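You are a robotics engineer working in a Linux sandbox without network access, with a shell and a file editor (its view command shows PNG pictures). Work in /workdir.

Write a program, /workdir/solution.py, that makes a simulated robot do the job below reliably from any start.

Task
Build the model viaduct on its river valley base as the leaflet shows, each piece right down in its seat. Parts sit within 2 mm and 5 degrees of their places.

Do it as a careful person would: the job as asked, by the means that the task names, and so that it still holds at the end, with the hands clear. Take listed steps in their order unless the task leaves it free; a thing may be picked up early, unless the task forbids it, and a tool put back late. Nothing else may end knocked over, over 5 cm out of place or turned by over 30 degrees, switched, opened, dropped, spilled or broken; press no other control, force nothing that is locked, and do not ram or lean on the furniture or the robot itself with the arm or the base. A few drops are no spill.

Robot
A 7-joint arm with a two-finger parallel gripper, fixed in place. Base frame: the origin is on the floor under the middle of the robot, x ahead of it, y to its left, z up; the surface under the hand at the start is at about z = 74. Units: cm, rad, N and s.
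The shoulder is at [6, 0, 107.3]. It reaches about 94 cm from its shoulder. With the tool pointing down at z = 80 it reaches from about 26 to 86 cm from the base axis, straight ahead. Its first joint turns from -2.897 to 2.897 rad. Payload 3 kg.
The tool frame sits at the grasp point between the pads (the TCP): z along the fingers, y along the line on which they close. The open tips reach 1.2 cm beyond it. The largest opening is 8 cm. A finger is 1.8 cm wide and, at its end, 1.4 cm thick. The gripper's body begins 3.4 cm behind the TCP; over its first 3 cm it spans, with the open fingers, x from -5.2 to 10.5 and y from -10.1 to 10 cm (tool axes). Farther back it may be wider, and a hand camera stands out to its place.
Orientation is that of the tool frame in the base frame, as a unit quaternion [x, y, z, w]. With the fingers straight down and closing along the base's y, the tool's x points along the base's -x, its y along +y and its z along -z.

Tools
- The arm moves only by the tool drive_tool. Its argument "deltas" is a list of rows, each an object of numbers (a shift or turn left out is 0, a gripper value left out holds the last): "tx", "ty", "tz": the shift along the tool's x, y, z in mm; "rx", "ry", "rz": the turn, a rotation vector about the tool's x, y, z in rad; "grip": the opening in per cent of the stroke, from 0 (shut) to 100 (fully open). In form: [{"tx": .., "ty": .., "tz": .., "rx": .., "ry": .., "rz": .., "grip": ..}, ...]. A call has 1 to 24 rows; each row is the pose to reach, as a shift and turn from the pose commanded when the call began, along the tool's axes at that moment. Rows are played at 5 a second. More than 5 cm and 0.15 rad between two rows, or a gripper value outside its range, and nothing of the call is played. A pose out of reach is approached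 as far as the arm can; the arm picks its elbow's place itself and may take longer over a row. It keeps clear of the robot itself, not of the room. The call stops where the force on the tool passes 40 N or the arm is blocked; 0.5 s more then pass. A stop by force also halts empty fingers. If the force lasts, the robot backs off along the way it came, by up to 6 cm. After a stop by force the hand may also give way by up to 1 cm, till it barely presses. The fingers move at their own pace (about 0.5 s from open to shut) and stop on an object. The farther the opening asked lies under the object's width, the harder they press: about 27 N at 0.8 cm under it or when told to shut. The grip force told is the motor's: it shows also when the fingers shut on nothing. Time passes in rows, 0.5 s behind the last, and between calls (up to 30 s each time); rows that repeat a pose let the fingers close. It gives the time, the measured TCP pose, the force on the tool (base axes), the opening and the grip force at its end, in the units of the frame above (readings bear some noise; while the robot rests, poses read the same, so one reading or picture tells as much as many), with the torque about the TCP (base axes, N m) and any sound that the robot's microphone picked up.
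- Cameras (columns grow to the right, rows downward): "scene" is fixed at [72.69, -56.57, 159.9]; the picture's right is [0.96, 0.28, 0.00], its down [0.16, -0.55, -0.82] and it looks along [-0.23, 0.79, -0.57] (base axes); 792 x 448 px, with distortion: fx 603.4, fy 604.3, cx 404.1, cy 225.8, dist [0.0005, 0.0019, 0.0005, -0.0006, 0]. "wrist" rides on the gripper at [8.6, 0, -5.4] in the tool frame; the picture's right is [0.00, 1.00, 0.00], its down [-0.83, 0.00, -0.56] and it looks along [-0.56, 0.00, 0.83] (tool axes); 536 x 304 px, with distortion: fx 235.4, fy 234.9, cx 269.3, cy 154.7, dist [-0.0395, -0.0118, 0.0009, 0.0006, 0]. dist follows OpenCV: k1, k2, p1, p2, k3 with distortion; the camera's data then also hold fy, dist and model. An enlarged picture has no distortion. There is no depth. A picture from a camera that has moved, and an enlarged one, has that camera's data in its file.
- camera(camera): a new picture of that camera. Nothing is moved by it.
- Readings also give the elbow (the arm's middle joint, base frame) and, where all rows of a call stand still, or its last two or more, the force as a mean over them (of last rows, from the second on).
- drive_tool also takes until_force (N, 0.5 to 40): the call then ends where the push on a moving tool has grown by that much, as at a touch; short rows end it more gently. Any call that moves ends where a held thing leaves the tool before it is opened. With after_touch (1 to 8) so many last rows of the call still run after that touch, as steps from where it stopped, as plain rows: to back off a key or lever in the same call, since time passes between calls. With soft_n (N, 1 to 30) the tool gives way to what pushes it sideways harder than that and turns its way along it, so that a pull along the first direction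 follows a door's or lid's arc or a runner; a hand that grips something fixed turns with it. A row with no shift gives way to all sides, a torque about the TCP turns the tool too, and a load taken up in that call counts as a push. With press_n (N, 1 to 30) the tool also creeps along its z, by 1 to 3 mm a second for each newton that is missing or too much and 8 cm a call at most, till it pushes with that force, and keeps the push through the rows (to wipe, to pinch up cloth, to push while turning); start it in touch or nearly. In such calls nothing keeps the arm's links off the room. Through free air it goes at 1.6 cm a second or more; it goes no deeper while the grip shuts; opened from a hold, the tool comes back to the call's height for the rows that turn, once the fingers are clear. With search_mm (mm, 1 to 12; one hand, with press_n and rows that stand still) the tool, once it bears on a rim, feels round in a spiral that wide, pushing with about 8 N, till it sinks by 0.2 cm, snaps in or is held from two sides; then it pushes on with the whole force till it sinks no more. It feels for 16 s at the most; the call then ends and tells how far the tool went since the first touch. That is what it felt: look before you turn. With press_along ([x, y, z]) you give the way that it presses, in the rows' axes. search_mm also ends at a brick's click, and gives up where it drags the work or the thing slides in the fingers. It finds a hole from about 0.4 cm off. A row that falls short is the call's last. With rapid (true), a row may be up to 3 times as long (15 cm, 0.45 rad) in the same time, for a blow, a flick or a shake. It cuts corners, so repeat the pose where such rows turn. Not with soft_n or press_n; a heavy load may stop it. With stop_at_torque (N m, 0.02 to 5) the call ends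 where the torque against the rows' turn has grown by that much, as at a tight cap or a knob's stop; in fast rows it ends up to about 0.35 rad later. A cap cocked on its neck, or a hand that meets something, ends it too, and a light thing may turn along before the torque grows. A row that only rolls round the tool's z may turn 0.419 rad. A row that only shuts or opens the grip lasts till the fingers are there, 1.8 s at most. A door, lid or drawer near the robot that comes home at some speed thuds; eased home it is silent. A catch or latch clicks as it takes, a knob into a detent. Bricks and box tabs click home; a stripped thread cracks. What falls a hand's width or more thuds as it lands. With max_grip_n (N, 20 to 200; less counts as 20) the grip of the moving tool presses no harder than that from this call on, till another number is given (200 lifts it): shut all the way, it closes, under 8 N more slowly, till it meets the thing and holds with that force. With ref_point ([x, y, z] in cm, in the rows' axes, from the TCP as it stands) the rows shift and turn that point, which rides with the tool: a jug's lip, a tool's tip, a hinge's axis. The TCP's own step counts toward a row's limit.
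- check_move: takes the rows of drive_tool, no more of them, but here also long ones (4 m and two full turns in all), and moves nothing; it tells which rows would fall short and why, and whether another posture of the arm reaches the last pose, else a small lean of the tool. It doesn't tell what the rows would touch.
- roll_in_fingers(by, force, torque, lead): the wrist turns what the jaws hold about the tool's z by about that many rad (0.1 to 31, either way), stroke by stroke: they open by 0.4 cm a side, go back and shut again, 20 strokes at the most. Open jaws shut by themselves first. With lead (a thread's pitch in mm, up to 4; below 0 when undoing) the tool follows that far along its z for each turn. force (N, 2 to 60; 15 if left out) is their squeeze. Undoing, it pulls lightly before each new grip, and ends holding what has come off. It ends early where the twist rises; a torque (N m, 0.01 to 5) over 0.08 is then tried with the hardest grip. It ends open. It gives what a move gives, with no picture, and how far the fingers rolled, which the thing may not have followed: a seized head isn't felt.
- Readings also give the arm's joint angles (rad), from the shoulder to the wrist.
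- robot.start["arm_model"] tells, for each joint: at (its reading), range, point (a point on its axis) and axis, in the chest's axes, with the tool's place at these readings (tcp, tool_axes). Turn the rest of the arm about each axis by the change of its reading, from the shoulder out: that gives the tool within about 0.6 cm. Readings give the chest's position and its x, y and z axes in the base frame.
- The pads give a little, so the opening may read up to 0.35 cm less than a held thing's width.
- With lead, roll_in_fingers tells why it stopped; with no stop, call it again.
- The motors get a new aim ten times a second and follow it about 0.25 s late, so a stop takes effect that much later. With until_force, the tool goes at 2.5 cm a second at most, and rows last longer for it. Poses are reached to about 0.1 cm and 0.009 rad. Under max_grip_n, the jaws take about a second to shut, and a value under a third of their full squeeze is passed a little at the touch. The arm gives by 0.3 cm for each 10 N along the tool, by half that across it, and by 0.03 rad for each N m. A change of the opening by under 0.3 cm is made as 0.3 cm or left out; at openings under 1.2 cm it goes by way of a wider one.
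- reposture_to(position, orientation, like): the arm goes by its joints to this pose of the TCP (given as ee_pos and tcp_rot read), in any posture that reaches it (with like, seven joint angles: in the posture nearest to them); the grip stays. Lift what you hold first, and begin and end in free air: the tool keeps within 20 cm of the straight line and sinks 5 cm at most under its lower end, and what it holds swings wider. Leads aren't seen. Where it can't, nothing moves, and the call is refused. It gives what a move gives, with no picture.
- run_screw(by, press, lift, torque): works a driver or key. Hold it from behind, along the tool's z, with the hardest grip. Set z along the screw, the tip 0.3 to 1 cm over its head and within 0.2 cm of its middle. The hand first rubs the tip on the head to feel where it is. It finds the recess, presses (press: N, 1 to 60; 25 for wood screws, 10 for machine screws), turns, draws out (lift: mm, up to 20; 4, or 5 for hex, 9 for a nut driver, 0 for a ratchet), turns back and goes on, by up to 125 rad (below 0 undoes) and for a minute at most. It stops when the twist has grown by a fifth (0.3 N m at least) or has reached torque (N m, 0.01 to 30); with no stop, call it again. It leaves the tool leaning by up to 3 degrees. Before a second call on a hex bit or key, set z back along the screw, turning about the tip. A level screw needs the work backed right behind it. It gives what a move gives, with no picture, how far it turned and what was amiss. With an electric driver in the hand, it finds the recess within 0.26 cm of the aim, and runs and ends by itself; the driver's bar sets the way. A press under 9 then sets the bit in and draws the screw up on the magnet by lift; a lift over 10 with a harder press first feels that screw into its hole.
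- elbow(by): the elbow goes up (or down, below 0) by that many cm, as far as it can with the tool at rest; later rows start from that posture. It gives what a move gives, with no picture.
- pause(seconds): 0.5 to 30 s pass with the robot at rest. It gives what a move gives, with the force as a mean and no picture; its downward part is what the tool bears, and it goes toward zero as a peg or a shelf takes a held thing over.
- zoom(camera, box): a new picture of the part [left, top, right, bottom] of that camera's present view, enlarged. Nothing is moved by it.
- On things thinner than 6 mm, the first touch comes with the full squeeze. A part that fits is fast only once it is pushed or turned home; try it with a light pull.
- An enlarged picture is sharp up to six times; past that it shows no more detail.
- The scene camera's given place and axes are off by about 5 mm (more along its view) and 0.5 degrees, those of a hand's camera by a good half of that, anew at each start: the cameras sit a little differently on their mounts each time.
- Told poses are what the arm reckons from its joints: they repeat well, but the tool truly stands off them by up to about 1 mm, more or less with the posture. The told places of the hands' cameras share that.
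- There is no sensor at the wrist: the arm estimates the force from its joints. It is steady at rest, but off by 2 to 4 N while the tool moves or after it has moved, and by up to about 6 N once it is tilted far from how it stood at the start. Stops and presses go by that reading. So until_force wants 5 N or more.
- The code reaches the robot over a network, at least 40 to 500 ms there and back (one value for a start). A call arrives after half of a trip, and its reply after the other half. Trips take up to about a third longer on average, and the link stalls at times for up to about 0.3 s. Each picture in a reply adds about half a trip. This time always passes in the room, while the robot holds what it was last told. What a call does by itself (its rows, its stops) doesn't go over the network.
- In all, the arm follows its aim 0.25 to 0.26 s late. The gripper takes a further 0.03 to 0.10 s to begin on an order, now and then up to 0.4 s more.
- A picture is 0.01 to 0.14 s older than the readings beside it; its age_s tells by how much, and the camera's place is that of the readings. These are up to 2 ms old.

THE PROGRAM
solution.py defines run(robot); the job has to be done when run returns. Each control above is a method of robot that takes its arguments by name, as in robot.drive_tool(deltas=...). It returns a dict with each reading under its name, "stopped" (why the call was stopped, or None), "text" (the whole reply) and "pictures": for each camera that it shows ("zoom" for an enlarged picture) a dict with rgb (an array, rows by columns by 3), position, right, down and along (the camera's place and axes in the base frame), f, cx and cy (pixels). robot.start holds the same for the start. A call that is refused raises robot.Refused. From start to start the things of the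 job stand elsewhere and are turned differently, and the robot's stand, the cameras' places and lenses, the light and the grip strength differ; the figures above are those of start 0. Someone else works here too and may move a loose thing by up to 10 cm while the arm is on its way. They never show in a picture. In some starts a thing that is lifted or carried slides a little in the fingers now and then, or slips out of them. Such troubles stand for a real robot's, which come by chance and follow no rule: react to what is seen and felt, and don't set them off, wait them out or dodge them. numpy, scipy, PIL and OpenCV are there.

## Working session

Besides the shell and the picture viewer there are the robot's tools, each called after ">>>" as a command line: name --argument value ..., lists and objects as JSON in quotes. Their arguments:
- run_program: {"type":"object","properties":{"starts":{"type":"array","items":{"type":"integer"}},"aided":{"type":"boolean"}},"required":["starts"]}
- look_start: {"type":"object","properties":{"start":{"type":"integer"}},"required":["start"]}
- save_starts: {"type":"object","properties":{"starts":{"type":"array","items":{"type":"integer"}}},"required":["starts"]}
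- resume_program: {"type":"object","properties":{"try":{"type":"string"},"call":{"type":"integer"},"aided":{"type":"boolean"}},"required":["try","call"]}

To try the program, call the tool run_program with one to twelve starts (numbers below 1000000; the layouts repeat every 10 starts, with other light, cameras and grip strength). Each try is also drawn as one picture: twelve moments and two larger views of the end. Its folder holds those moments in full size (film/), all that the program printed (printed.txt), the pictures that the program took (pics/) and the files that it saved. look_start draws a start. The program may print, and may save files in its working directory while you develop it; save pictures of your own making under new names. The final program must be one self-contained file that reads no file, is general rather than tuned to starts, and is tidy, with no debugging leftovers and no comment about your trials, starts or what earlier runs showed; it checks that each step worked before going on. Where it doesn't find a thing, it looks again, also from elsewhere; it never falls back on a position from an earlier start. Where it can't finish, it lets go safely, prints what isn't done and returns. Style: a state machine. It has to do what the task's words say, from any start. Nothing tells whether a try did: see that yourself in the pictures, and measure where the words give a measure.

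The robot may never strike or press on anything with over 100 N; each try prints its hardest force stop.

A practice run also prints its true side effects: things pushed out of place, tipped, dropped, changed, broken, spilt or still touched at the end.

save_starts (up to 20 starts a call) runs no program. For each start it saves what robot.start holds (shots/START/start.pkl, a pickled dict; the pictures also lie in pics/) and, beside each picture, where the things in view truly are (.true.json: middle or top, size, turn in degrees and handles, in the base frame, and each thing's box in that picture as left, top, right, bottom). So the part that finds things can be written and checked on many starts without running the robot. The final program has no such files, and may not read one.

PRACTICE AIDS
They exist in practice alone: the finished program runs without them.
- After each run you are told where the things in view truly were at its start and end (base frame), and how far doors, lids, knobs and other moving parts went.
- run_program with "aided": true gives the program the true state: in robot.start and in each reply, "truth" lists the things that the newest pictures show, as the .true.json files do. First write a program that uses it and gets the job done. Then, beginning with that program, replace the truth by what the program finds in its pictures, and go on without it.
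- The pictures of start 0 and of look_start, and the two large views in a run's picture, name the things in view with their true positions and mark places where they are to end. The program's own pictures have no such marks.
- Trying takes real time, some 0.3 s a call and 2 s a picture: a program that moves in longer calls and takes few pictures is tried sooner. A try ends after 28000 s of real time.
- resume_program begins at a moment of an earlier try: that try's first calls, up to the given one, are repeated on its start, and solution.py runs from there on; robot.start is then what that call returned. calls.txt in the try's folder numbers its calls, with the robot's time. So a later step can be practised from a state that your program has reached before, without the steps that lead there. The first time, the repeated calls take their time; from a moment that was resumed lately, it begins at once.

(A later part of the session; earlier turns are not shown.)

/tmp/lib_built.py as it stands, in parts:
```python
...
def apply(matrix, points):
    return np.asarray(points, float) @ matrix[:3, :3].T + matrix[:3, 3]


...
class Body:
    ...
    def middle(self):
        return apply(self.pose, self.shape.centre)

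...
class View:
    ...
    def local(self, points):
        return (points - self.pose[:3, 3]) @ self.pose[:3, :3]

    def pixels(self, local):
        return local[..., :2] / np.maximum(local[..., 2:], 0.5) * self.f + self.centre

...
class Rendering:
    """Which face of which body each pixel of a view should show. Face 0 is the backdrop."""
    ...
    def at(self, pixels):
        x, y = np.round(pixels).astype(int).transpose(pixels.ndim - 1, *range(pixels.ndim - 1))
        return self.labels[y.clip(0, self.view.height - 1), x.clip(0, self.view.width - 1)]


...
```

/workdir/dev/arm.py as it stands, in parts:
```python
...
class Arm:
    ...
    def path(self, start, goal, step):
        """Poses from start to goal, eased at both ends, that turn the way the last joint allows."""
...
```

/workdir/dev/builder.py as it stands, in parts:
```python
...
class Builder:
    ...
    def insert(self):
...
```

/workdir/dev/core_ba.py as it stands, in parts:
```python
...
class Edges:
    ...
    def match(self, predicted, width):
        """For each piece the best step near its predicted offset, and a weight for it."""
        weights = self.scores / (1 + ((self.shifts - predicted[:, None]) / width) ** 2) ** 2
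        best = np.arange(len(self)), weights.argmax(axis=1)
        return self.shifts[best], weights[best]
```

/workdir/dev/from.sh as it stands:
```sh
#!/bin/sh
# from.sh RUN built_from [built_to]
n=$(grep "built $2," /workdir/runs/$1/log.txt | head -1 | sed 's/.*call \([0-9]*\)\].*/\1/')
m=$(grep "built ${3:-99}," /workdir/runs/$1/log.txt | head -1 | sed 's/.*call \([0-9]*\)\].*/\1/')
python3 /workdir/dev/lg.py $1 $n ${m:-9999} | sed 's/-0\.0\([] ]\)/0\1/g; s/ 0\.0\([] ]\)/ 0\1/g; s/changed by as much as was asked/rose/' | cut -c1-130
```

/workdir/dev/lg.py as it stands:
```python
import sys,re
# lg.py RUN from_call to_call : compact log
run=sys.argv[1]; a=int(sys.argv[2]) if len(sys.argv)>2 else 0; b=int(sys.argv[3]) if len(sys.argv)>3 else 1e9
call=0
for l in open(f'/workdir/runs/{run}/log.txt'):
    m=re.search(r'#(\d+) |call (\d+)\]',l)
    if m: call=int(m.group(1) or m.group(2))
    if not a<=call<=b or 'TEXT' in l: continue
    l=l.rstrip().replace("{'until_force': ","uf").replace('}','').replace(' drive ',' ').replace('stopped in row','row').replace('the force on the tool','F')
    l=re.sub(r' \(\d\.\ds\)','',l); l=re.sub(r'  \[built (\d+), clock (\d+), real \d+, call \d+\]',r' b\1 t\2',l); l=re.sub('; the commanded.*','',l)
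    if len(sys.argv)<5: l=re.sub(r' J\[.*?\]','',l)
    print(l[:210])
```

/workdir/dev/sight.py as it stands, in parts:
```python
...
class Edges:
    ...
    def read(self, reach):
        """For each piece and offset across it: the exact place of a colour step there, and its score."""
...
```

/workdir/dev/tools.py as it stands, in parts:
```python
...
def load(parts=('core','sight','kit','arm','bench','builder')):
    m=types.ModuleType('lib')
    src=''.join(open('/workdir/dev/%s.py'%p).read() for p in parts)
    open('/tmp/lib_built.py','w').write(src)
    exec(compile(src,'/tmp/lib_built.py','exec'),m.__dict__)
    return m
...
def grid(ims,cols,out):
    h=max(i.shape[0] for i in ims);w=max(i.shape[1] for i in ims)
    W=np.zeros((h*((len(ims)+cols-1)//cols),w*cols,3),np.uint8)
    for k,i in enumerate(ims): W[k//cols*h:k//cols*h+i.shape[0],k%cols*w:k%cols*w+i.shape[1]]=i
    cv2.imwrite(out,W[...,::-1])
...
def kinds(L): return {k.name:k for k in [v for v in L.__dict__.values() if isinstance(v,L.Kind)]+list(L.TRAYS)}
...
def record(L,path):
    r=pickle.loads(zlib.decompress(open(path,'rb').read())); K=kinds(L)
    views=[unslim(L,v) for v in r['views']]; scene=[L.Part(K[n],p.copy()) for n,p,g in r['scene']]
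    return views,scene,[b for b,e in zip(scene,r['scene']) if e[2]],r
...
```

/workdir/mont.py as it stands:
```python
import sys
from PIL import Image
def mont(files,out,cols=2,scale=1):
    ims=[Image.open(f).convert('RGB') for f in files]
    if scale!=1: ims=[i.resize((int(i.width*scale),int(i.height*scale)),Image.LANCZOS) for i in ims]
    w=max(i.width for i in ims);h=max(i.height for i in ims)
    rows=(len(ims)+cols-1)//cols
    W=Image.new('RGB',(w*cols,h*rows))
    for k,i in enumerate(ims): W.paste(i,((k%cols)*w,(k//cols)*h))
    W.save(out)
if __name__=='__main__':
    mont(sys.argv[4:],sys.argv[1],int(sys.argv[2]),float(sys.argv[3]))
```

```bash
cd /workdir; cat > /tmp/sv.py <<'EOF'
import sys,json,pickle,zlib,io,glob,numpy as np
sys.path.insert(0,'/workdir/dev'); import tools
L=tools.load(); K=tools.kinds(L)
NM={'pier footing':'pier footing','viaduct pier':'pier','viaduct abutment':'abutment','viaduct arch':'arch','ballasted track':'track','brick parapet':'parapet','river valley base':'base'}
def truth(s):
    T=json.load(open(f'/workdir/shots/{s}/pics/000_scene.true.json'))
    return T
def compare(s,things):
    T=truth(s); T=T if isinstance(T,list) else T['things']
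    out=[]
    for t in T:
        n=NM.get(t['name']); 
        if not n: continue
        c=[b for b in things if b.kind.name==n]
        d=min([np.linalg.norm(b.middle[:2]-np.array(t['middle'][:2])) for b in c],default=99)
        if d>0.3: out.append('%s %.1f'%(n,d))
    from collections import Counter
    return len(things),dict(Counter(b.kind.name for b in things)) if len(things)!=21 else '',out
if __name__=='__main__':
  for r in sys.argv[1:]:
    s=int(r.split('start')[1]); fs=sorted(glob.glob(r+'/dbg/*_cal.pkl'))
    v,scene,g,rec=tools.record(L,fs[-1]); print(r,compare(s,scene))
EOF
head -c 400 shots/20/pics/000_scene.true.json; echo; python3 /tmp/sv.py runs/017_*; grep -h "calibrate\|L00" runs/017_*/log.txt; cat runs/017_start22/log.txt | grep search | cut -c1-100
```

```text
{"time_s": 0.0, "things": [{"name": "river valley base", "centre": [45.3, 58.7, 76.2], "size": [44.0, 15.0, 4.4], "yaw": -52.0, "tilt": 0, "foot_top_z": [74.0, 78.4], "box": [400, 157, 503, 296]}, {"name": "pier footing", "centre": [53.0, 22.7, 76.1], "size": [3.2, 8.6, 3.0], "yaw": -39.0, "tilt": 0, "foot_top_z": [74.6, 77.6], "box": [401, 330, 436, 357]}, {"name": "viaduct pier", "centre": [61.0
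   L001 base q=0.60 d=[-0.08 -0.14 0.01] r=[0.0 -0.2 0.0] (0.2s)
   calibrate [-0.076 0.154 -0.220] [0.0054 0.0005 -0.0045] rise 0.000 (0.2s)
   L003 base q=0.84 d=[0.00 0.01 -0.00] r=[0.1 -0.0 -0.0] (0.1s)
   calibrate [-0.058 0.153 -0.237] [0.0052 0.0008 -0.0049] rise 0.000 (1.2s)
   L001 base q=0.75 d=[0.24 -0.19 0.08] r=[0.1 -0.0 -0.8] (0.1s)
   calibrate [-0.040 0.017 0.128] [0.0018 -0.0021 0.0018] rise 0.000 (0.1s)
   L003 base q=0.82 d=[0.00 0.00 -0.00] r=[0.1 -0.0 -0.0] (0.1s)
   calibrate [-0.033 0.008 0.121] [0.0017 -0.0020 0.0016] rise 0.000 (1.8s)
   L001 base q=0.73 d=[-1.61 -0.76 -0.22] r=[0.1 0.1 0.6] (0.5s)
   calibrate [0.176 0.088 -0.181] [-0.0004 -0.0038 0.0030] rise 0.000 (0.5s)
   L003 base q=0.83 d=[-0.00 0.00 -0.00] r=[0.1 0.0 0.0] (0.3s)
   calibrate [0.196 0.074 -0.186] [-0.0009 -0.0044 0.0037] rise 0.000 (0.5s)
   L001 base q=0.73 d=[1.00 0.54 0.38] r=[0.2 0.0 0.6] (0.1s)
   calibrate [0.108 -0.132 0.389] [0.0012 0.0001 -0.0027] rise 0.000 (0.1s)
   L003 base q=0.85 d=[-0.00 0.00 0.01] r=[0.1 0.1 0.0] (0.1s)
   calibrate [0.084 -0.169 0.378] [0.0003 0.0005 -0.0025] rise 0.000 (1.7s)
   L001 base q=0.69 d=[1.06 -0.33 0.60] r=[0.0 -0.0 -0.2] (0.3s)
   calibrate [0.083 -0.367 0.451] [0.0005 0.0013 0.0014] rise 0.000 (0.3s)
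   L003 base q=0.83 d=[-0.00 -0.00 0.00] r=[0.0 0.0 0.0] (0.2s)
   calibrate [0.094 -0.393 0.443] [-0.0003 0.0010 0.0013] rise 0.000 (0.6s)
   L001 base q=0.48 d=[0.33 -0.40 -0.03] r=[-0.0 0.1 -0.5] (0.4s)
   calibrate [0.209 -0.074 -0.207] [-0.0009 0.0023 0.0052] rise 0.000 (0.6s)
   L003 base q=0.82 d=[-0.00 0.00 -0.00] r=[0.1 0.0 0.0] (0.4s)
   calibrate [0.185 -0.081 -0.236] [-0.0011 0.0035 0.0049] rise 0.000 (0.5s)
   search base spots=9304 views=1 (3.0s): [46.33 59.59 74.01]-41.7
   search masonry tray spots=2516 views=6 (14.0s): [61.17 25.94 73.96]137.6 [12.53 77.18 73.97]139.6
   search pier footing spots=2967 views=6 (4.1s): [50.15 22.67 74.55]137.6 [54.73 18.50 74.55]137.7
   search pier spots=3744 views=6 (5.1s): [58.55 28.95 74.56]137.6 [64.48 23.52 74.55]137.6
   search abutment spots=2457 views=6 (6.9s): [65.13 36.44 74.57]-42.3 [71.95 30.26 74.56]-42.1
   search hut spots=4895 views=6 (4.3s): [59.48 14.15 74.56]137.0
   search arch tray spots=2011 views=6 (15.3s): [13.29 76.52 73.97]139.6 [3.45 75.74 73.98]49.5 [35.
   search arch spots=2622 views=6 (9.6s): [6.51 68.55 74.58]139.5 [13.23 76.48 74.56]139.4 [19.96 84
   search track tray spots=1525 views=6 (13.7s): [31.96 45.14 73.93]141.0 [37.11 40.98 73.96]141.1 [
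   search track spots=1197 views=6 (2.3s): [29.47 42.10 74.54]140.8
   search parapet spots=6 views=6 (0.2s): 
   search track spots=1197 views=6 (1.8s): [29.47 42.10 74.54]-39.2
   search parapet spots=6 views=6 (2.7s): [43.59 37.27 75.19]-39.0 [34.95 48.90 75.20]-39.0 [24.10 5Traceback (most recent call last):
  File "/tmp/sv.py", line 22, in <module>
    v,scene,g,rec=tools.record(L,fs[-1]); print(r,compare(s,scene))
                                                  ~~~~~~~^^^^^^^^^
  File "/tmp/sv.py", line 15, in compare
    d=min([np.linalg.norm(b.middle[:2]-np.array(t['middle'][:2])) for b in c],default=99)
                                                ~^^^^^^^^^^
KeyError: 'middle'
```

```bash
cd /workdir; sed -i "s/t\['middle'\]/t['centre']/" /tmp/sv.py; cp /tmp/sv.py dev/sv.py; python3 /tmp/sv.py runs/017_*;  echo '{"overlay":1,"record":1,"joints":1,"max_setbacks":7}' > dev/cfg.json
```

```text
runs/017_start20 (21, '', [])
runs/017_start21 (21, '', [])
runs/017_start22 (21, '', [])
runs/017_start23 (21, '', [])
runs/017_start28 (21, '', [])
runs/017_start29 (21, '', [])
```

>>> run_program --starts '[5,27]'

```text
start 5: the program ran to its end; ended at 610 s after 342 calls; force stops 0; side effects: via parapet5 is still touched; picture: runs/018_start5/film.png
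truly, at the start (base frame, cm): river valley base middle [45.1, 57.9, 76.2], turned -40.0 degrees; pier footing middle [51.9, 25.2, 76.1], turned -46.0 degrees; viaduct pier middle [60.7, 31.0, 77.6], turned -46.0 degrees; viaduct abutment middle [67.3, 38.5, 81.9], turned -46.0 degrees; pier footing middle [56.2, 20.8, 76.1], turned -46.0 degrees; viaduct pier middle [66.2, 25.3, 77.6], turned -46.0 degrees; viaduct abutment middle [73.7, 32.0, 81.9], turned -46.0 degrees; viaduct arch middle [7.0, 73.6, 77.9], turned -54.0 degrees; viaduct arch middle [15.3, 79.7, 77.9], turned -54.0 degrees; viaduct arch middle [23.7, 85.9, 77.9], turned -54.0 degrees; ballasted track middle [28.0, 43.3, 75.2], turned -46.0 degrees; brick parapet middle [21.9, 57.0, 76.0], turned -46.0 degrees; brick parapet middle [31.7, 47.0, 76.0], turned -46.0 degrees; brick parapet middle [41.5, 37.0, 76.0], turned -46.0 degrees; brick parapet middle [24.5, 59.5, 76.0], turned -46.0 degrees; brick parapet middle [34.3, 49.5, 76.0], turned -46.0 degrees
truly, at the end (base frame, cm): river valley base middle [45.1, 57.9, 76.2], turned -40.0 degrees; pier footing middle [42.2, 62.9, 76.9], turned -40.0 degrees; viaduct pier middle [42.2, 62.9, 80.6], turned -40.0 degrees; viaduct abutment middle [33.0, 70.5, 84.9], turned 140.0 degrees; pier footing middle [50.5, 56.0, 76.9], turned -40.0 degrees; viaduct pier middle [50.5, 56.0, 80.6], turned -40.0 degrees; viaduct abutment middle [59.6, 48.4, 84.9], turned -40.0 degrees; viaduct arch middle [38.0, 66.4, 86.4], turned -40.0 degrees; viaduct arch middle [46.3, 59.5, 86.4], turned -39.0 degrees; viaduct arch middle [54.6, 52.6, 86.4], turned 140.0 degrees; ballasted track middle [46.3, 59.5, 90.3], turned -40.0 degrees; brick parapet middle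 [39.4, 68.2, 90.5], turned -40.0 degrees; brick parapet middle [47.8, 61.3, 90.5], turned -39.0 degrees; brick parapet middle [53.2, 50.8, 90.5], turned 140.0 degrees; brick parapet middle [56.1, 54.3, 90.5], turned 140.0 degrees; brick parapet middle [36.5, 64.6, 90.5], turned -40.0 degrees
Giving up: the parapet cannot be brought to its seat.
Not done: 1 x parapet, 1 x hut
built 15 calls 342 clock 610 real 899 12:the parapet cannot be brought to its seat; 13:the parapet cannot be brought to its seat; 15:the parapet cannot be brought to its seat; 15:the parapet cannot be brought to its seat; 15:the parapet cannot be brought to its seat; 15:the parapet cannot be brought to its seat; 15:the parapet cannot be brought to its seat

start 27: the program ran to its end; ended at 676 s after 340 calls; force stops 0; side effects: none; picture: runs/018_start27/film.png
truly, at the start (base frame, cm): river valley base middle [45.9, 58.3, 76.2], turned -40.0 degrees; pier footing middle [52.1, 25.2, 76.1], turned -45.0 degrees; viaduct pier middle [60.8, 31.1, 77.6], turned -45.0 degrees; viaduct abutment middle [67.3, 38.7, 81.9], turned -45.0 degrees; pier footing middle [56.5, 20.9, 76.1], turned -45.0 degrees; viaduct pier middle [66.5, 25.5, 77.6], turned -45.0 degrees; viaduct abutment middle [73.8, 32.2, 81.9], turned -45.0 degrees; viaduct arch middle [7.5, 69.0, 77.9], turned -47.0 degrees; viaduct arch middle [15.1, 76.1, 77.9], turned -47.0 degrees; viaduct arch middle [22.7, 83.2, 77.9], turned -47.0 degrees; ballasted track middle [29.9, 41.8, 75.2], turned -44.0 degrees; brick parapet middle [23.4, 55.2, 76.0], turned -44.0 degrees; brick parapet middle [33.5, 45.5, 76.0], turned -44.0 degrees; brick parapet middle [43.6, 35.8, 76.0], turned -44.0 degrees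; brick parapet middle [25.9, 57.8, 76.0], turned -44.0 degrees; brick parapet middle [36.0, 48.1, 76.0], turned -44.0 degrees
truly, at the end (base frame, cm): river valley base middle [45.9, 58.3, 76.2], turned -40.0 degrees; pier footing middle [43.0, 63.3, 76.9], turned -40.0 degrees; viaduct pier middle [43.0, 63.3, 80.6], turned -40.0 degrees; viaduct abutment middle [33.9, 70.9, 84.9], turned 140.0 degrees; pier footing middle [51.3, 56.4, 76.9], turned -40.0 degrees; viaduct pier middle [51.3, 56.4, 80.6], turned -40.0 degrees; viaduct abutment middle [60.5, 48.8, 84.9], turned -40.0 degrees; viaduct arch middle [38.9, 66.8, 86.4], turned -40.0 degrees; viaduct arch middle [55.5, 53.0, 86.4], turned 140.0 degrees; viaduct arch middle [47.1, 59.9, 86.4], turned -40.0 degrees; ballasted track middle [47.2, 59.9, 90.3], turned -40.0 degrees; brick parapet middle [40.4, 68.5, 90.5], turned -40.0 degrees; brick parapet middle [48.6, 61.7, 90.5], turned -40.0 degrees; brick parapet middle [54.0, 51.2, 90.5], turned -40.0 degrees; brick parapet middle [57.0, 54.7, 90.5], turned 140.0 degrees; brick parapet middle [37.4, 65.0, 90.5], turned -40.0 degrees
The viaduct is built.
built 17 calls 340 clock 676 real 978 13:the parapet does not go into its seat; 13:the parapet does not go into its seat; 13:the parapet cannot be brought to its seat
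```

View /workdir/runs/018_start27/film.png

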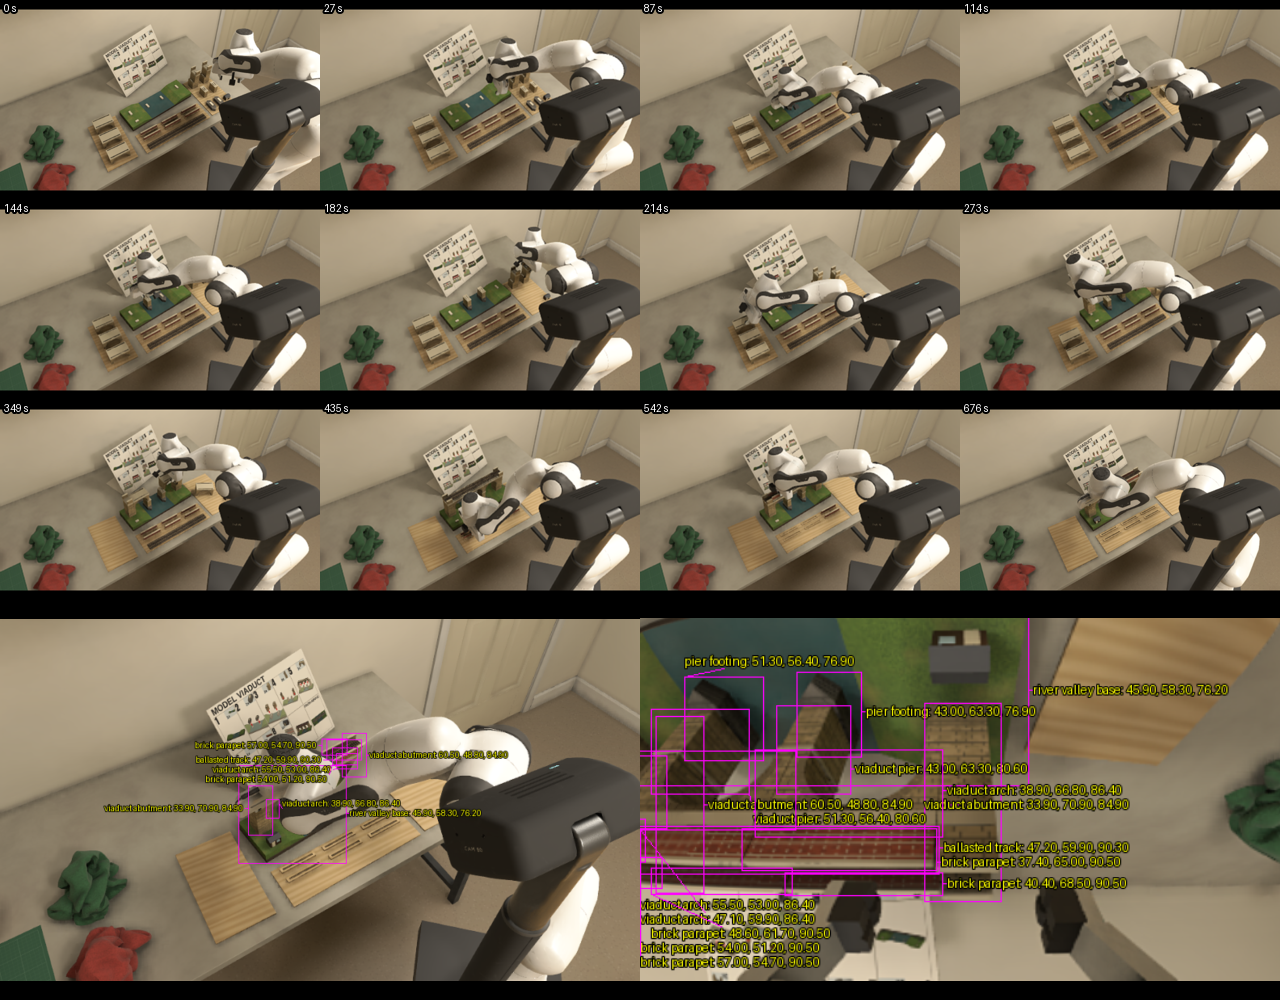

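```bash
cd /workdir; sh dev/from.sh 018_start27 13 14 | head -70;  sh dev/from.sh 018_start27 16
```

```text
SELECT b13 t518
APPROACH b13 t518 parapet step 13 at [36.07 48.15 75.19] lean 0 open [2.4 2.4]
   #253 n=13  -> [36.00 48.17 80.45] yaw-43.8 lean0.3 F[0.5 -0.5 1.3] gap2.40/0
   L126 parapet q=0.47 d=[0.02 -0.04 0.01] r=[0 0 -0.2]
   L127 parapet q=0.47 d=[0.00 -0.00 0.00] r=[0 0 0]
GRASP b13 t523
   #255 n=7 uf8 -> [35.96 48.12 77.88] yaw-44.0 lean0.2 F[-0.4 -0.2 0.8] gap2.40/0
   #256 n=2  -> [35.97 48.12 77.90] yaw-44.0 lean0.3 F[-0.5 -0.2 1.2] gap0.52/40
CARRY b13 t527
   #257 n=3  -> [35.98 48.13 79.36] yaw-44.0 lean0.3 F[0.6 -0.6 -1.7] gap0.52/40
   #258 n=15  -> [37.43 65.05 96.62] yaw-40.1 lean0.2 F[2.2 0.3 0.5] gap0.52/40
ALIGN b13 t532
   L128 base q=0.55 d=[-0.02 0.08 -0.02] r=[0 -0.1 0]
   L129 base q=0.71 d=[-0.00 0.00 -0.00] r=[0 0 0]
   L130 parapet q=0.56 d=[0.07 0.01 0.03] r=[-0.1 0.2 0.2]
   L131 parapet q=0.57 d=[0.00 -0.00 -0.00] r=[0 0.1 0]
   #261 n=10 uf8 -> [37.51 65.02 93.56] yaw-40.1 lean0.2 F[1.4 -0.2 0.9] gap0.52/40
   L132 base q=0.55 d=[-0.06 -0.03 -0.04] r=[0 -0.1 0]
   L133 base q=0.59 d=[-0.00 0.00 -0.00] r=[0 0 0]
   L134 parapet q=0.43 d=[0.01 -0.00 -0.00] r=[0.0 -0.5 0.1]
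   L135 parapet q=0.43 d=[0.00 -0.00 -0.00] r=[0.0 0 0]
INSERT b13 t536
   #264 n=14 uf14.0 -> [37.36 65.21 92.93] yaw-40.1 lean0.2 F[0.6 -0.3 0.8] gap0.52/40 STOP row 11: F rose
   #265 n=2  -> [37.36 65.18 93.59] yaw-40.1 lean0.2 F[-0.4 -1.5 -1.0] gap0.52/40
!! SETBACK the parapet does not go into its seat
ALIGN b13 t542
   L136 base q=0.53 d=[0.01 0.02 -0.02] r=[0 -0.1 0]
   L137 base q=0.58 d=[-0.00 -0.00 -0.00] r=[0 0 0]
   L138 parapet q=0.49 d=[0.03 0.01 -0.02] r=[-0.1 1.1 0.1]
   L139 parapet q=0.49 d=[0.00 0.00 -0.01] r=[0 0.2 0]
   #268 n=2 uf8 -> [37.40 65.07 93.61] yaw-40.1 lean0.2 F[-0.1 -0.5 -0.8] gap0.52/40
   L140 base q=0.48 d=[-0.03 0.01 -0.06] r=[0 -0.1 0]
   L141 base q=0.58 d=[-0.00 0.00 -0.00] r=[0 0 0]
   L142 parapet q=0.38 d=[-0.03 -0.01 -0.01] r=[0.0 -1.2 0.1]
   L143 parapet q=0.38 d=[-0.00 -0.00 -0.00] r=[0.0 -0.1 0]
INSERT b13 t544
   #271 n=14 uf14.0 -> [37.27 65.19 92.71] yaw-40.1 lean0.3 F[2.2 -1.5 -0.6] gap0.52/40 STOP row 11: F rose
   #272 n=3  -> [37.19 65.20 93.53] yaw-40.1 lean0.4 F[1.3 -2.8 -3.1] gap0.52/40
!! SETBACK the parapet does not go into its seat
ALIGN b13 t550
   L144 base q=0.49 d=[-0.03 0.00 -0.01] r=[0 -0.1 0]
   L145 base q=0.53 d=[-0.00 -0.00 0.00] r=[0 0 0]
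   L146 parapet q=0.34 d=[0.00 0.00 0.02] r=[0.0 -1.5 0.1]
   L147 parapet q=0.35 d=[-0.01 -0.00 -0.00] r=[0.0 -0.2 0]
   #275 n=3 uf8 -> [37.35 65.13 93.62] yaw-39.0 lean2.3 F[2.0 -1.8 -0.6] gap0.52/40
   L148 base q=0.50 d=[0.01 0.01 -0.04] r=[0.0 -0.1 0]
   L149 base q=0.55 d=[-0.00 0.00 -0.00] r=[0 0 0]
   L150 parapet q=0.42 d=[0.01 0.00 -0.01] r=[0.0 -0.2 0.1]
   L151 parapet q=0.34 d=[0.00 -0.00 -0.00] r=[0.0 0 0]
   L152 parapet q=0.43 d=[0.02 0.00 -0.05] r=[0.0 -0.4 0.1]
   L153 parapet q=0.34 d=[0.00 0.00 0.00] r=[0.0 0 0]
   L154 parapet q=0.43 d=[0.08 0.00 -0.11] r=[0 -2.0 0]
   L155 parapet q=0.51 d=[-0.01 0.00 -0.01] r=[0 0.4 0]
   #278 n=4  -> [37.40 65.06 96.48] yaw-39.0 lean2.4 F[-0.2 0 0.6] gap0.52/40
!! SETBACK the parapet cannot be brought to its seat
ALIGN b13 t557
   L156 base q=0.57 d=[-0.00 -0.01 -0.02] r=[0.0 -0.1 0]
   L157 base q=0.62 d=[-0.00 0.00 -0.00] r=[0.0 0 0]
   L158 parapet q=0.43 d=[0.05 0.01 -0.10] r=[0.0 -0.3 0]
   L159 parapet q=0.49 d=[0.01 0.00 -0.02] r=[0.0 -0.2 0]
   #281 n=10 uf8 -> [37.40 65.12 93.46] yaw-39.0 lean2.4 F[-0.9 -0.4 0.3] gap0.52/40
   L160 base q=0.50 d=[-0.05 0.00 -0.03] r=[0 -0.1 0]
   L161 base q=0.54 d=[-0.00 0.00 -0.00] r=[0 0 0]
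   L162 parapet q=0.46 d=[-0.00 0.00 0.02] r=[0 -0.6 0.1]
   L163 parapet q=0.44 d=[-0.00 -0.00 0.00] r=[0 -0.1 0]
INSERT b13 t561
   #284 n=13 uf14.0 -> [37.43 65.06 92.31] yaw-39.2 lean2.4 F[-0.9 -0.7 2.7] gap0.50/40 STOP row 13: F rose
RELEASE b13 t566
   #285 n=2  -> [37.57 64.99 92.32] yaw-39.2 lean2.4 F[0.6 -1.7 0.3] gap2.40/0
   #286 n=6  -> [35.04 61.87 94.87] yaw-39.1 lean2.2 F[0.8 1.2 -0.2] gap2.40/0
SELECT b16 t637
APPROACH b16 t637 hut step 16 at [61.12 16.36 74.56] lean 20 open [5.6 5.6]
   #323 n=24  -> [61.10 16.40 89.65] yaw-136.1 lean19.7 F[0.3 0.9 -0.2] gap5.62/0
   #324 n=4  -> [61.06 16.38 81.10] yaw-136.1 lean19.7 F[0.6 1.2 -0.7] gap5.62/0
   L196 hut q=0.79 d=[0.10 -0.04 0.03] r=[0.1 0 1.0]
GRASP b16 t646
   #326 n=10 uf8 -> [61.14 16.27 77.00] yaw-135.4 lean20.0 F[-0.3 1.3 1.0] gap5.62/0
   #327 n=2  -> [61.15 16.21 76.98] yaw-135.2 lean20.0 F[0.7 0.5 1.4] gap3.74/40
CARRY b16 t651
   #328 n=3  -> [61.16 16.17 78.50] yaw-135.3 lean20.1 F[1.0 0.8 -2.2] gap3.74/40
   #329 n=23  -> [29.23 65.62 87.65] yaw-129.7 lean20.1 F[1.2 -1.0 0.4] gap3.74/40
ALIGN b16 t658
   L197 base q=0.71 d=[-0.05 -0.02 -0.03] r=[0.1 0.1 -0.1]
   L198 hut q=0.69 d=[0.06 -0.07 0.05] r=[0 -0.4 -0.1]
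   L199 hut q=0.69 d=[0.00 -0.00 -0.00] r=[0 0 0]
   #332 n=19 uf8 -> [29.25 65.71 81.37] yaw-129.7 lean19.9 F[-0.9 0.5 1.7] gap3.74/40
   L200 base q=0.63 d=[0.02 -0.01 -0.02] r=[0.1 0.1 0]
   L201 base q=0.63 d=[0.00 0.00 0.00] r=[0.0 0 0.0]
   L202 hut q=0.70 d=[-0.01 0.00 0.00] r=[0 0 0.0]
   L203 hut q=0.70 d=[-0.00 -0.00 0.00] r=[0 0 0.0]
INSERT b16 t664
   #335 n=14 uf14.0 -> [29.24 65.73 80.01] yaw-129.7 lean20.3 F[0.3 -1.0 12.3] gap3.74/40
RELEASE b16 t669
   #336 n=2  -> [29.23 65.72 80.01] yaw-129.6 lean20.2 F[-0.3 1.5 -0.5] gap5.64/0
   #337 n=9  -> [29.23 65.74 88.25] yaw-129.7 lean20.2 F[0.6 -0.5 -3.3] gap5.64/0
VERIFY b16 t673
   L204 base q=0.70 d=[0.01 0.02 0.00] r=[0.1 0.1 0]
   L205 base q=0.72 d=[0.00 -0.00 0.00] r=[0.0 0 0.0]
   L206 hut q=0.59 d=[-0.03 -0.03 -0.01] r=[0.4 -0.1 0.1]
   L207 hut q=0.62 d=[-0.00 -0.01 0.00] r=[-0.1 0 0.0]
SELECT b17 t673
FINISH b17 t673
   #340 n=4  -> [29.22 65.69 95.98] yaw-129.7 lean20.2 F[0.8 0.8 -1.4] gap5.64/0
```

```bash
cd /workdir; sh dev/from.sh 018_start5 12 13 | sed -n 8,32p;  sh dev/from.sh 018_start5 15 | head -50; cd runs/018_start27/dbg; python3 /workdir/mont.py /tmp/m.png 1 1 133.jpg 135.jpg 139.jpg 163.jpg
```

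```text
   #244 n=2  -> [31.61 46.91 77.79] yaw-45.6 lean0.2 F[-2.8 1.9 1.5] gap0.54/29
CARRY b12 t469
   #245 n=3  -> [31.65 46.90 79.27] yaw-45.6 lean0.2 F[-2.8 0.9 -0.4] gap0.54/29
   #246 n=16  -> [47.75 61.31 96.11] yaw-39.8 lean0.2 F[-3.7 0.9 0.7] gap0.54/29
ALIGN b12 t474
   L113 base q=0.68 d=[-0.02 -0.02 -0.00] r=[0.3 0 0]
   L114 base q=0.69 d=[-0.00 -0.00 -0.00] r=[0.1 0 0]
   L115 parapet q=0.69 d=[0.07 0.10 -0.07] r=[0.0 -0.1 0.3]
   L116 parapet q=0.69 d=[0.01 0.00 -0.01] r=[0.0 -0.1 0]
   #249 n=9 uf8 -> [47.73 61.40 93.77] yaw-39.9 lean0.3 F[-0.9 0.4 0.4] gap0.54/29 STOP row 9: F rose
   #250 n=3  -> [47.67 61.44 96.08] yaw-39.6 lean0.1 F[-1.9 0.4 -0.2] gap0.54/29
!! SETBACK the parapet cannot be brought to its seat
ALIGN b12 t480
   L117 base q=0.69 d=[0.01 -0.09 -0.01] r=[0.3 -0.1 0]
   L118 base q=0.69 d=[-0.00 -0.00 -0.00] r=[0.1 0 0]
   L119 parapet q=0.36 d=[0.07 0.00 0.10] r=[0.0 -1.9 0]
   L120 parapet q=0.48 d=[-0.01 0.00 0.00] r=[0.0 -0.3 0]
   #253 n=2 uf8 -> [47.60 61.35 96.22] yaw-39.6 lean2.6 F[-2.2 0.9 1.3] gap0.54/29
   L121 base q=0.68 d=[0.00 -0.08 -0.00] r=[0.1 0 -0.1]
   L122 base q=0.68 d=[-0.00 0.00 -0.00] r=[0.0 0 0.0]
   L123 parapet q=0.55 d=[-0.08 0.01 -0.03] r=[-0.1 -2.4 0]
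   L124 parapet q=0.49 d=[-0.01 -0.00 -0.00] r=[0 -0.5 0]
   #256 n=2 uf8 -> [47.69 61.31 96.16] yaw-39.6 lean5.3 F[-2.3 1.3 1.4] gap0.54/29
   L125 base q=0.71 d=[-0.03 -0.05 -0.02] r=[0.1 0 0.0]
   L126 parapet q=0.52 d=[0.04 -0.01 -0.06] r=[0.0 -0.4 0]
SELECT b15 t558
APPROACH b15 t558 parapet step 15 at [44.06 39.51 75.21] lean 0 open [2.4 2.4]
   #306 n=24  -> [45.45 41.26 95.66] yaw-82.5 lean0.4 F[-1.2 1.7 0.8] gap2.43/0
   #307 n=15  -> [44.03 39.54 80.43] yaw-45.8 lean0.0 F[-1.6 1.4 1.4] gap2.43/0
   L175 parapet q=0.74 d=[0.04 -0.02 0.03] r=[0.0 0 0.1]
GRASP b15 t569
   #309 n=6 uf8 -> [44.07 39.48 77.95] yaw-45.9 lean0.1 F[-2.0 0.4 1.2] gap2.43/0
   #310 n=2  -> [44.06 39.48 77.96] yaw-45.9 lean0.1 F[-2.0 0.3 1.1] gap0.57/30
CARRY b15 t572
   #311 n=3  -> [44.06 39.41 79.48] yaw-45.9 lean0.1 F[-1.9 0.3 0.4] gap0.57/29
   #312 n=15  -> [44.78 57.77 96.32] yaw-39.9 lean0.2 F[-1.6 1.0 0.5] gap0.57/29
ALIGN b15 t577
   L176 base q=0.60 d=[0.02 -0.04 -0.00] r=[0.1 0 -0.1]
   L177 base q=0.60 d=[0.00 -0.00 0.00] r=[0.0 0 0]
   L178 parapet q=0.71 d=[0.07 0.01 -0.07] r=[0 -0.2 0.3]
   #315 n=9 uf8 -> [44.76 57.72 93.54] yaw-39.9 lean0.2 F[-1.1 0.3 2.5] gap0.57/29
   L179 base q=0.42 d=[0.02 -0.05 0.01] r=[0.1 0 0]
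   L180 base q=0.44 d=[0.00 -0.00 0.00] r=[0.0 0 0.0]
   L181 base q=0.40 d=[0.02 -0.05 0.01] r=[0.1 0 0]
   L182 base q=0.44 d=[0.00 -0.00 0.00] r=[0.0 0 0.0]
   #318 n=4  -> [44.75 57.76 96.13] yaw-39.9 lean0.2 F[-0.2 1.7 -0.5] gap0.57/29
!! SETBACK the parapet cannot be brought to its seat
ALIGN b15 t584
   L183 base q=0.59 d=[0.03 -0.03 0.02] r=[0.1 0 0]
   L184 base q=0.59 d=[0.00 -0.00 0.01] r=[0.0 0 0.0]
   L185 parapet q=0.64 d=[0.01 -0.01 -0.03] r=[0 0.1 0.1]
   L186 parapet q=0.71 d=[0.00 -0.00 -0.01] r=[0 0 0]
   #321 n=9 uf8 -> [44.67 57.73 93.49] yaw-39.9 lean0.2 F[-1.8 2.1 0.9] gap0.57/28
   L187 base q=0.42 d=[0.01 -0.05 0.01] r=[0.2 0 0]
   L188 base q=0.45 d=[-0.00 -0.00 0.00] r=[0.0 0 0.0]
   L189 parapet q=0.24 d=[-0.01 0.00 -0.01] r=[-0.1 0 0.2]
   L190 parapet q=0.26 d=[-0.02 0.00 -0.02] r=[-0.1 -0.4 0.1]
   L191 parapet q=0.28 d=[0.01 0.00 0.01] r=[0 0 0]
   L192 parapet q=0.21 d=[-0.03 0.00 -0.06] r=[0 -1.2 0.1]
   #324 n=4  -> [44.74 57.75 96.17] yaw-39.9 lean0.2 F[-1.8 0.8 -0.7] gap0.57/29
!! SETBACK the parapet cannot be brought to its seat
ALIGN b15 t590
   L193 base q=0.60 d=[-0.02 -0.06 0.01] r=[0.1 0 0]
   L194 base q=0.59 d=[-0.00 -0.00 0.00] r=[0.0 0 0]
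   L195 parapet q=0.48 d=[-0.01 -0.00 -0.00] r=[0 0.4 0.1]
   L196 parapet q=0.43 d=[-0.01 -0.00 -0.00] r=[0 0.3 0]
   #327 n=9 uf8 -> [44.78 57.68 93.53] yaw-39.9 lean0.2 F[-1.8 0.5 0.2] gap0.57/29
   L197 base q=0.42 d=[0.01 -0.03 0.02] r=[0.2 0 0]
   L198 base q=0.45 d=[-0.00 -0.00 0.00] r=[0.0 0 0]
   L199 base q=0.40 d=[0.01 -0.03 0.02] r=[0.2 0 0]
   L200 base q=0.44 d=[0.00 -0.00 0.00] r=[0.0 0 0.0]
   #330 n=4  -> [44.83 57.68 96.19] yaw-39.9 lean0.2 F[-1.1 0.2 0.4] gap0.57/29
!! SETBACK the parapet cannot be brought to its seat
ALIGN b15 t597
   L201 base q=0.61 d=[0.00 -0.03 0.02] r=[0.1 0 0.0]
```

View /tmp/m.png

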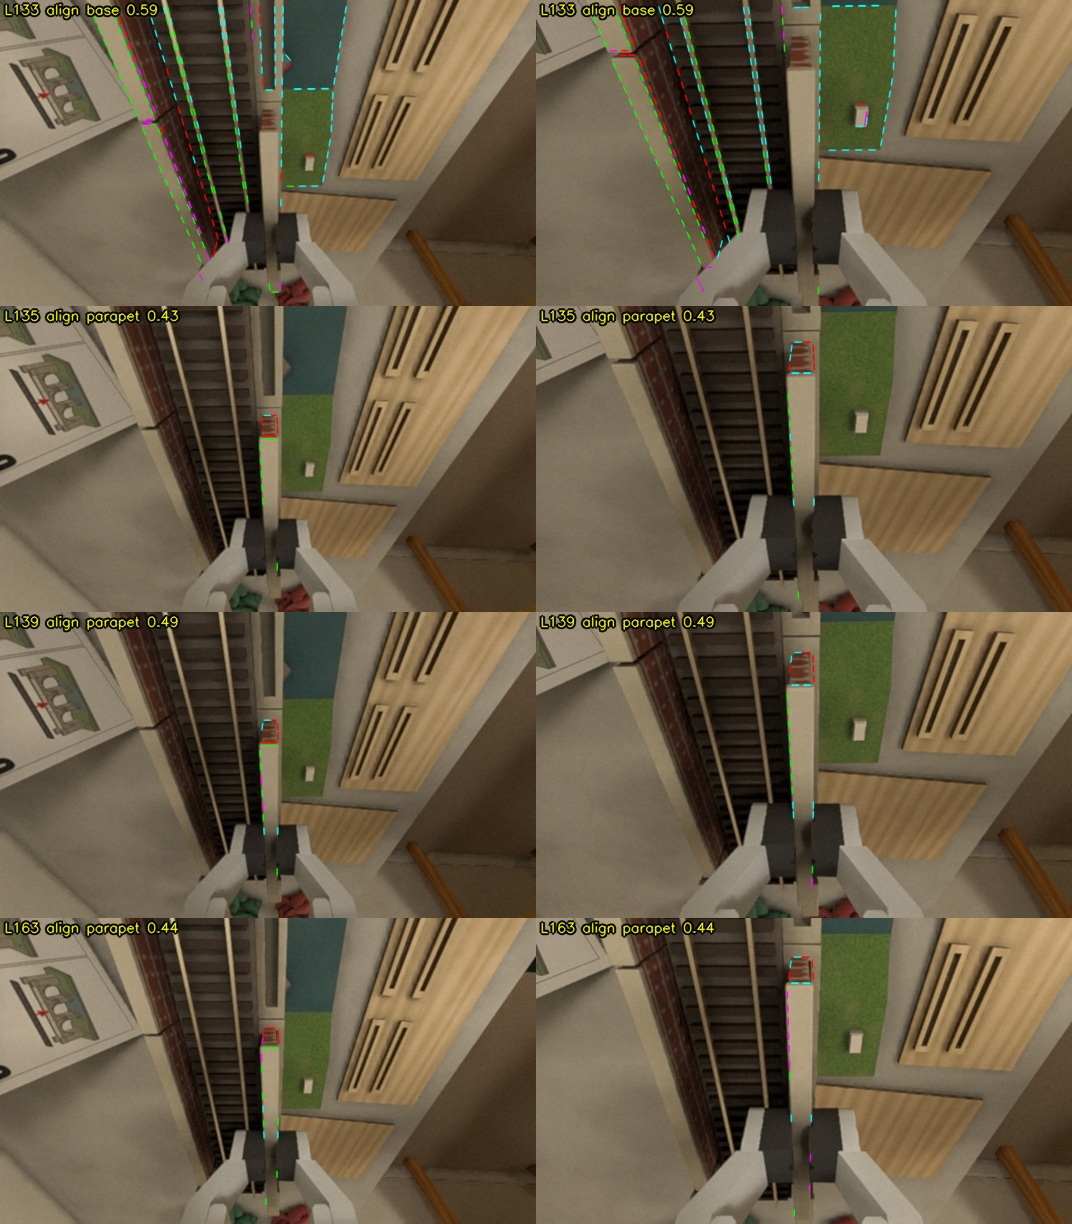

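```bash
cd /workdir; cat > dev/slides.py <<'EOF'
import re,sys,glob,numpy as np
for r in sys.argv[1:]:
    st='';first=False;acc=None
    for l in open(r+'/log.txt'):
        m=re.match(r'([A-Z_]+)  \[built (\d+)',l)
        if m:
            prev,st,b=st,m.group(1),m.group(2); first=prev=='CARRY' and st in('ALIGN','SET_DOWN'); last=None
        m=re.match(r'   L(\d+) (.*) q=(\S+) d=\[(.*?)\] r=\[(.*?)\]',l)
        if m and first and m.group(2)!='base':
            d=np.array(m.group(4).split(),float); rr=np.array(m.group(5).split(),float)
            if float(m.group(3))>0.4:
                first=False
                if abs(d).max()>0.2 or abs(rr).max()>1.5: print(r[5:],b,l.strip()[:90])
        if 'slipped' in l or 'not where' in l or 'SOUND' in l: print(r[5:],b,l.strip()[:40],l.strip()[-60:] if 'SOUND' in l else '')
EOF
python3 dev/slides.py runs/01[0-58]_*; cd runs/018_start5/dbg; python3 /workdir/mont.py /tmp/m.png 1 1 180.jpg 189.jpg 120.jpg
```

```text
012_start2 9 !! SETBACK the part slipped out 
013_start4 5 L053 abutment q=0.76 d=[0.11 -0.03 0.37] r=[-0.2 -0.4 0.0] (0.1s)
015_start7 0 L019 pier footing q=0.77 d=[0.01 -0.06 1.39] r=[0.2 -0.2 -0.1] (0.1s)
018_start5 8 L070 arch q=0.77 d=[0.11 -0.02 0.55] r=[0.0 -1.5 0.1] (0.1s)
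018_start5 9 L081 track q=0.85 d=[-0.00 -0.02 0.29] r=[0.6 -0.5 0.2] (0.1s)
```

View /tmp/m.png

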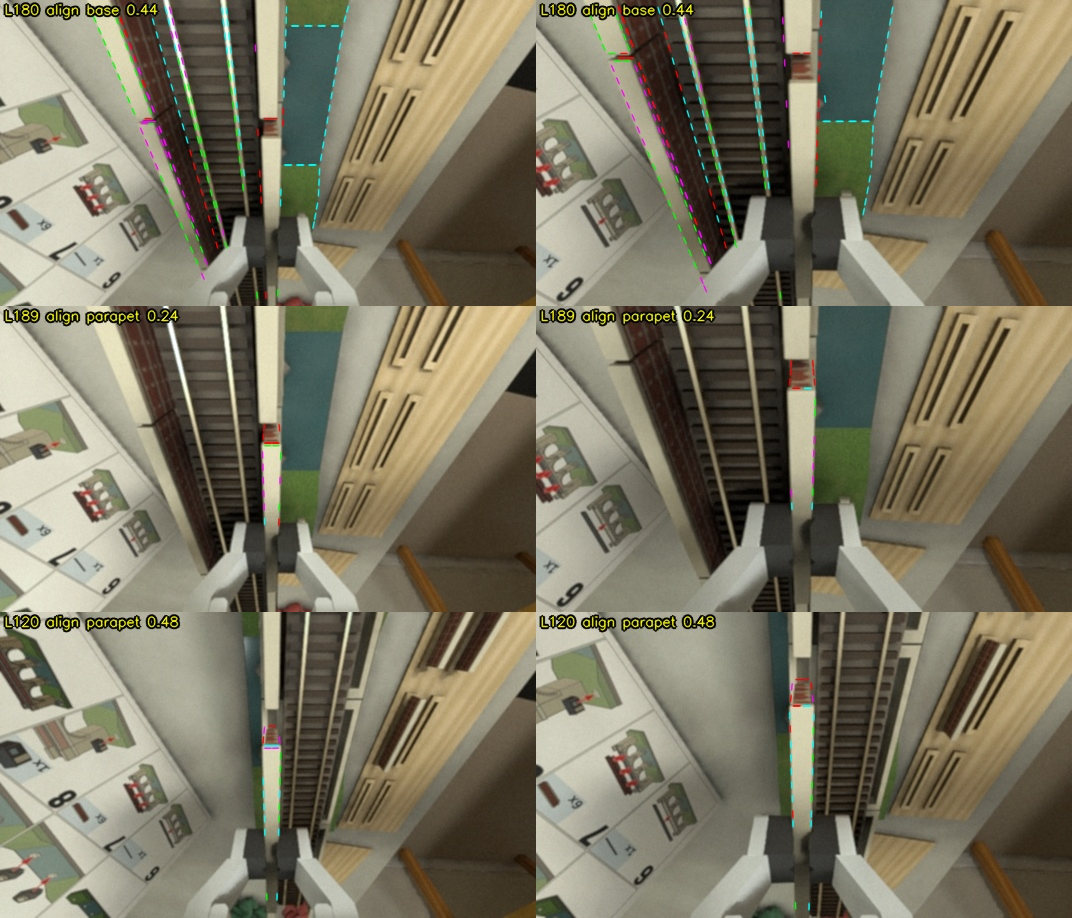

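```bash
cd /workdir; python3 - <<'EOF'
import json
T=json.load(open('shots/5/pics/000_scene.true.json'))
for t in T['things']:
    if 'parapet' in t['name'] or 'arch' in t['name']: print(t['name'],t['size']); 
print(open('dev/dims.json').read()[:1500])
EOF
cat > dev/wire.py <<'EOF'
import sys; sys.path.insert(0,'/workdir/dev'); import tools, numpy as np, cv2
def wire(L,v,scene,bodies,box,scale):
    R=L.Rendering(v,scene); x0,y0,x1,y1=box
    im=cv2.resize(v.rgb[y0:y1,x0:x1].astype(np.uint8),None,fx=scale,fy=scale,interpolation=cv2.INTER_CUBIC)
    for b in bodies:
        P=L.apply(b.pose,b.shape.points)
        for e in b.shape.edges:
            a,c=P[e[0]],P[e[1]]; n=int(np.linalg.norm(a-c)/0.08)+2
            pts=a+np.linspace(0,1,n)[:,None]*(c-a); lo=v.local(pts); px=v.pixels(lo)
            hid=np.min([np.einsum('ij,ij->i',R.planes[R.at(px+d)],lo) for d in ((1,0),(-1,0),(0,1),(0,-1))],axis=0)>1+0.03/lo[:,2].clip(1)
            for p in px[~hid&(lo[:,2]>1)]:
                q=((p-(x0,y0)+.5)*scale-.5); cv2.circle(im,(int(round(q[0])),int(round(q[1]))),1,(0,255,255),-1)
    return im
EOF
cat > /tmp/w1.py <<'EOF'
import sys; sys.path.insert(0,'/workdir/dev'); import tools, wire, numpy as np
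L=tools.load(); ims=[]
for path,box in (('018_start5/dbg/116',(230,30,310,140)),('018_start5/dbg/178',(230,30,310,140)),('018_start27/dbg/135',(230,0,310,110))):
    v,scene,g,r=tools.record(L,f'/workdir/runs/{path}.pkl')
    ims.append(wire.wire(L,v[1],scene,scene,box,5))
tools.grid(ims,3,'/tmp/m.png')
EOF
python3 /tmp/w1.py
```

```text
viaduct arch [10.7, 5.8, 6.6]
viaduct arch [10.7, 5.8, 6.6]
viaduct arch [10.7, 5.8, 6.6]
brick parapet [10.7, 0.6, 2.8]
brick parapet [10.7, 0.6, 2.8]
brick parapet [10.7, 0.6, 2.8]
brick parapet [10.7, 0.6, 2.8]
brick parapet [10.7, 0.6, 2.8]
{"b_l": 43.9512901678353, "b_w": 14.842221126165597, "b_soil": 1.3513032046090296, "b_river": 1.4399888928280762, "b_rx": 8.52544113566131, "b_sx": 13.485377310475172, "b_top": 3.6374500161126755, "b_px": 5.395467408763824, "b_py": 2.0112393463040905, "b_pw": 1.341823241110524, "b_pl": 2.9705829852356826, "b_ph": 0.7786991489307189, "b_bev": 0.15, "b_ax": 17.491466792865285, "b_hx": 17.504339420732144, "b_hy": 4.9678180902290014, "b_hl": 2.163951706864449, "b_hw": 1.2011056536373501, "b_hh": 0.6670609615022547, "f_w": 3.1942127685178496, "f_l": 8.615549049062848, "f_s": 5.621791015725908, "f_h": 2.218238479609626, "f_pw": 1.343785553438976, "f_pl": 2.962190441584376, "f_ph": 0.7649406295276434, "p_w": 2.5063524430727475, "p_l": 4.983071236559625, "p_cw": 2.783445344248393, "p_cl": 5.272515452651981, "p_h": 5.484370468851442, "p_ct": 0.353412424660817, "p_rx": 0.6445082064703469, "p_rw": 0.575058724029318, "p_rl": 2.3571693707010835, "p_rh": 0.5952918173424959, "p_bev": 0.14, "a_x0": -1.6361845211212984, "a_x1": 1.7508133854167685, "a_lx": 3.0107278144192944, "a_w": 4.994534199543896, "a_lh": 5.482785264992387, "a_h": 12.090812128638662, "a_ct": 0.973387439480696, "a_cx0": -1.6418556620380753, "a_cx1":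 1.753656681239111, "a_cw": 5.789734901591672, "a_py": 2.428041800885302, "a_pt": 0.7491828750769658, "a_pl": 3.2930226812575154, "a_top": 14.58015397444484, "a_kt": 0.25635828113107584, "a_kw": 0.8287922160166572, "a_kl": 3.385906682927468, "a_gx": -0.0690851987708798, "a_gl": 1
```

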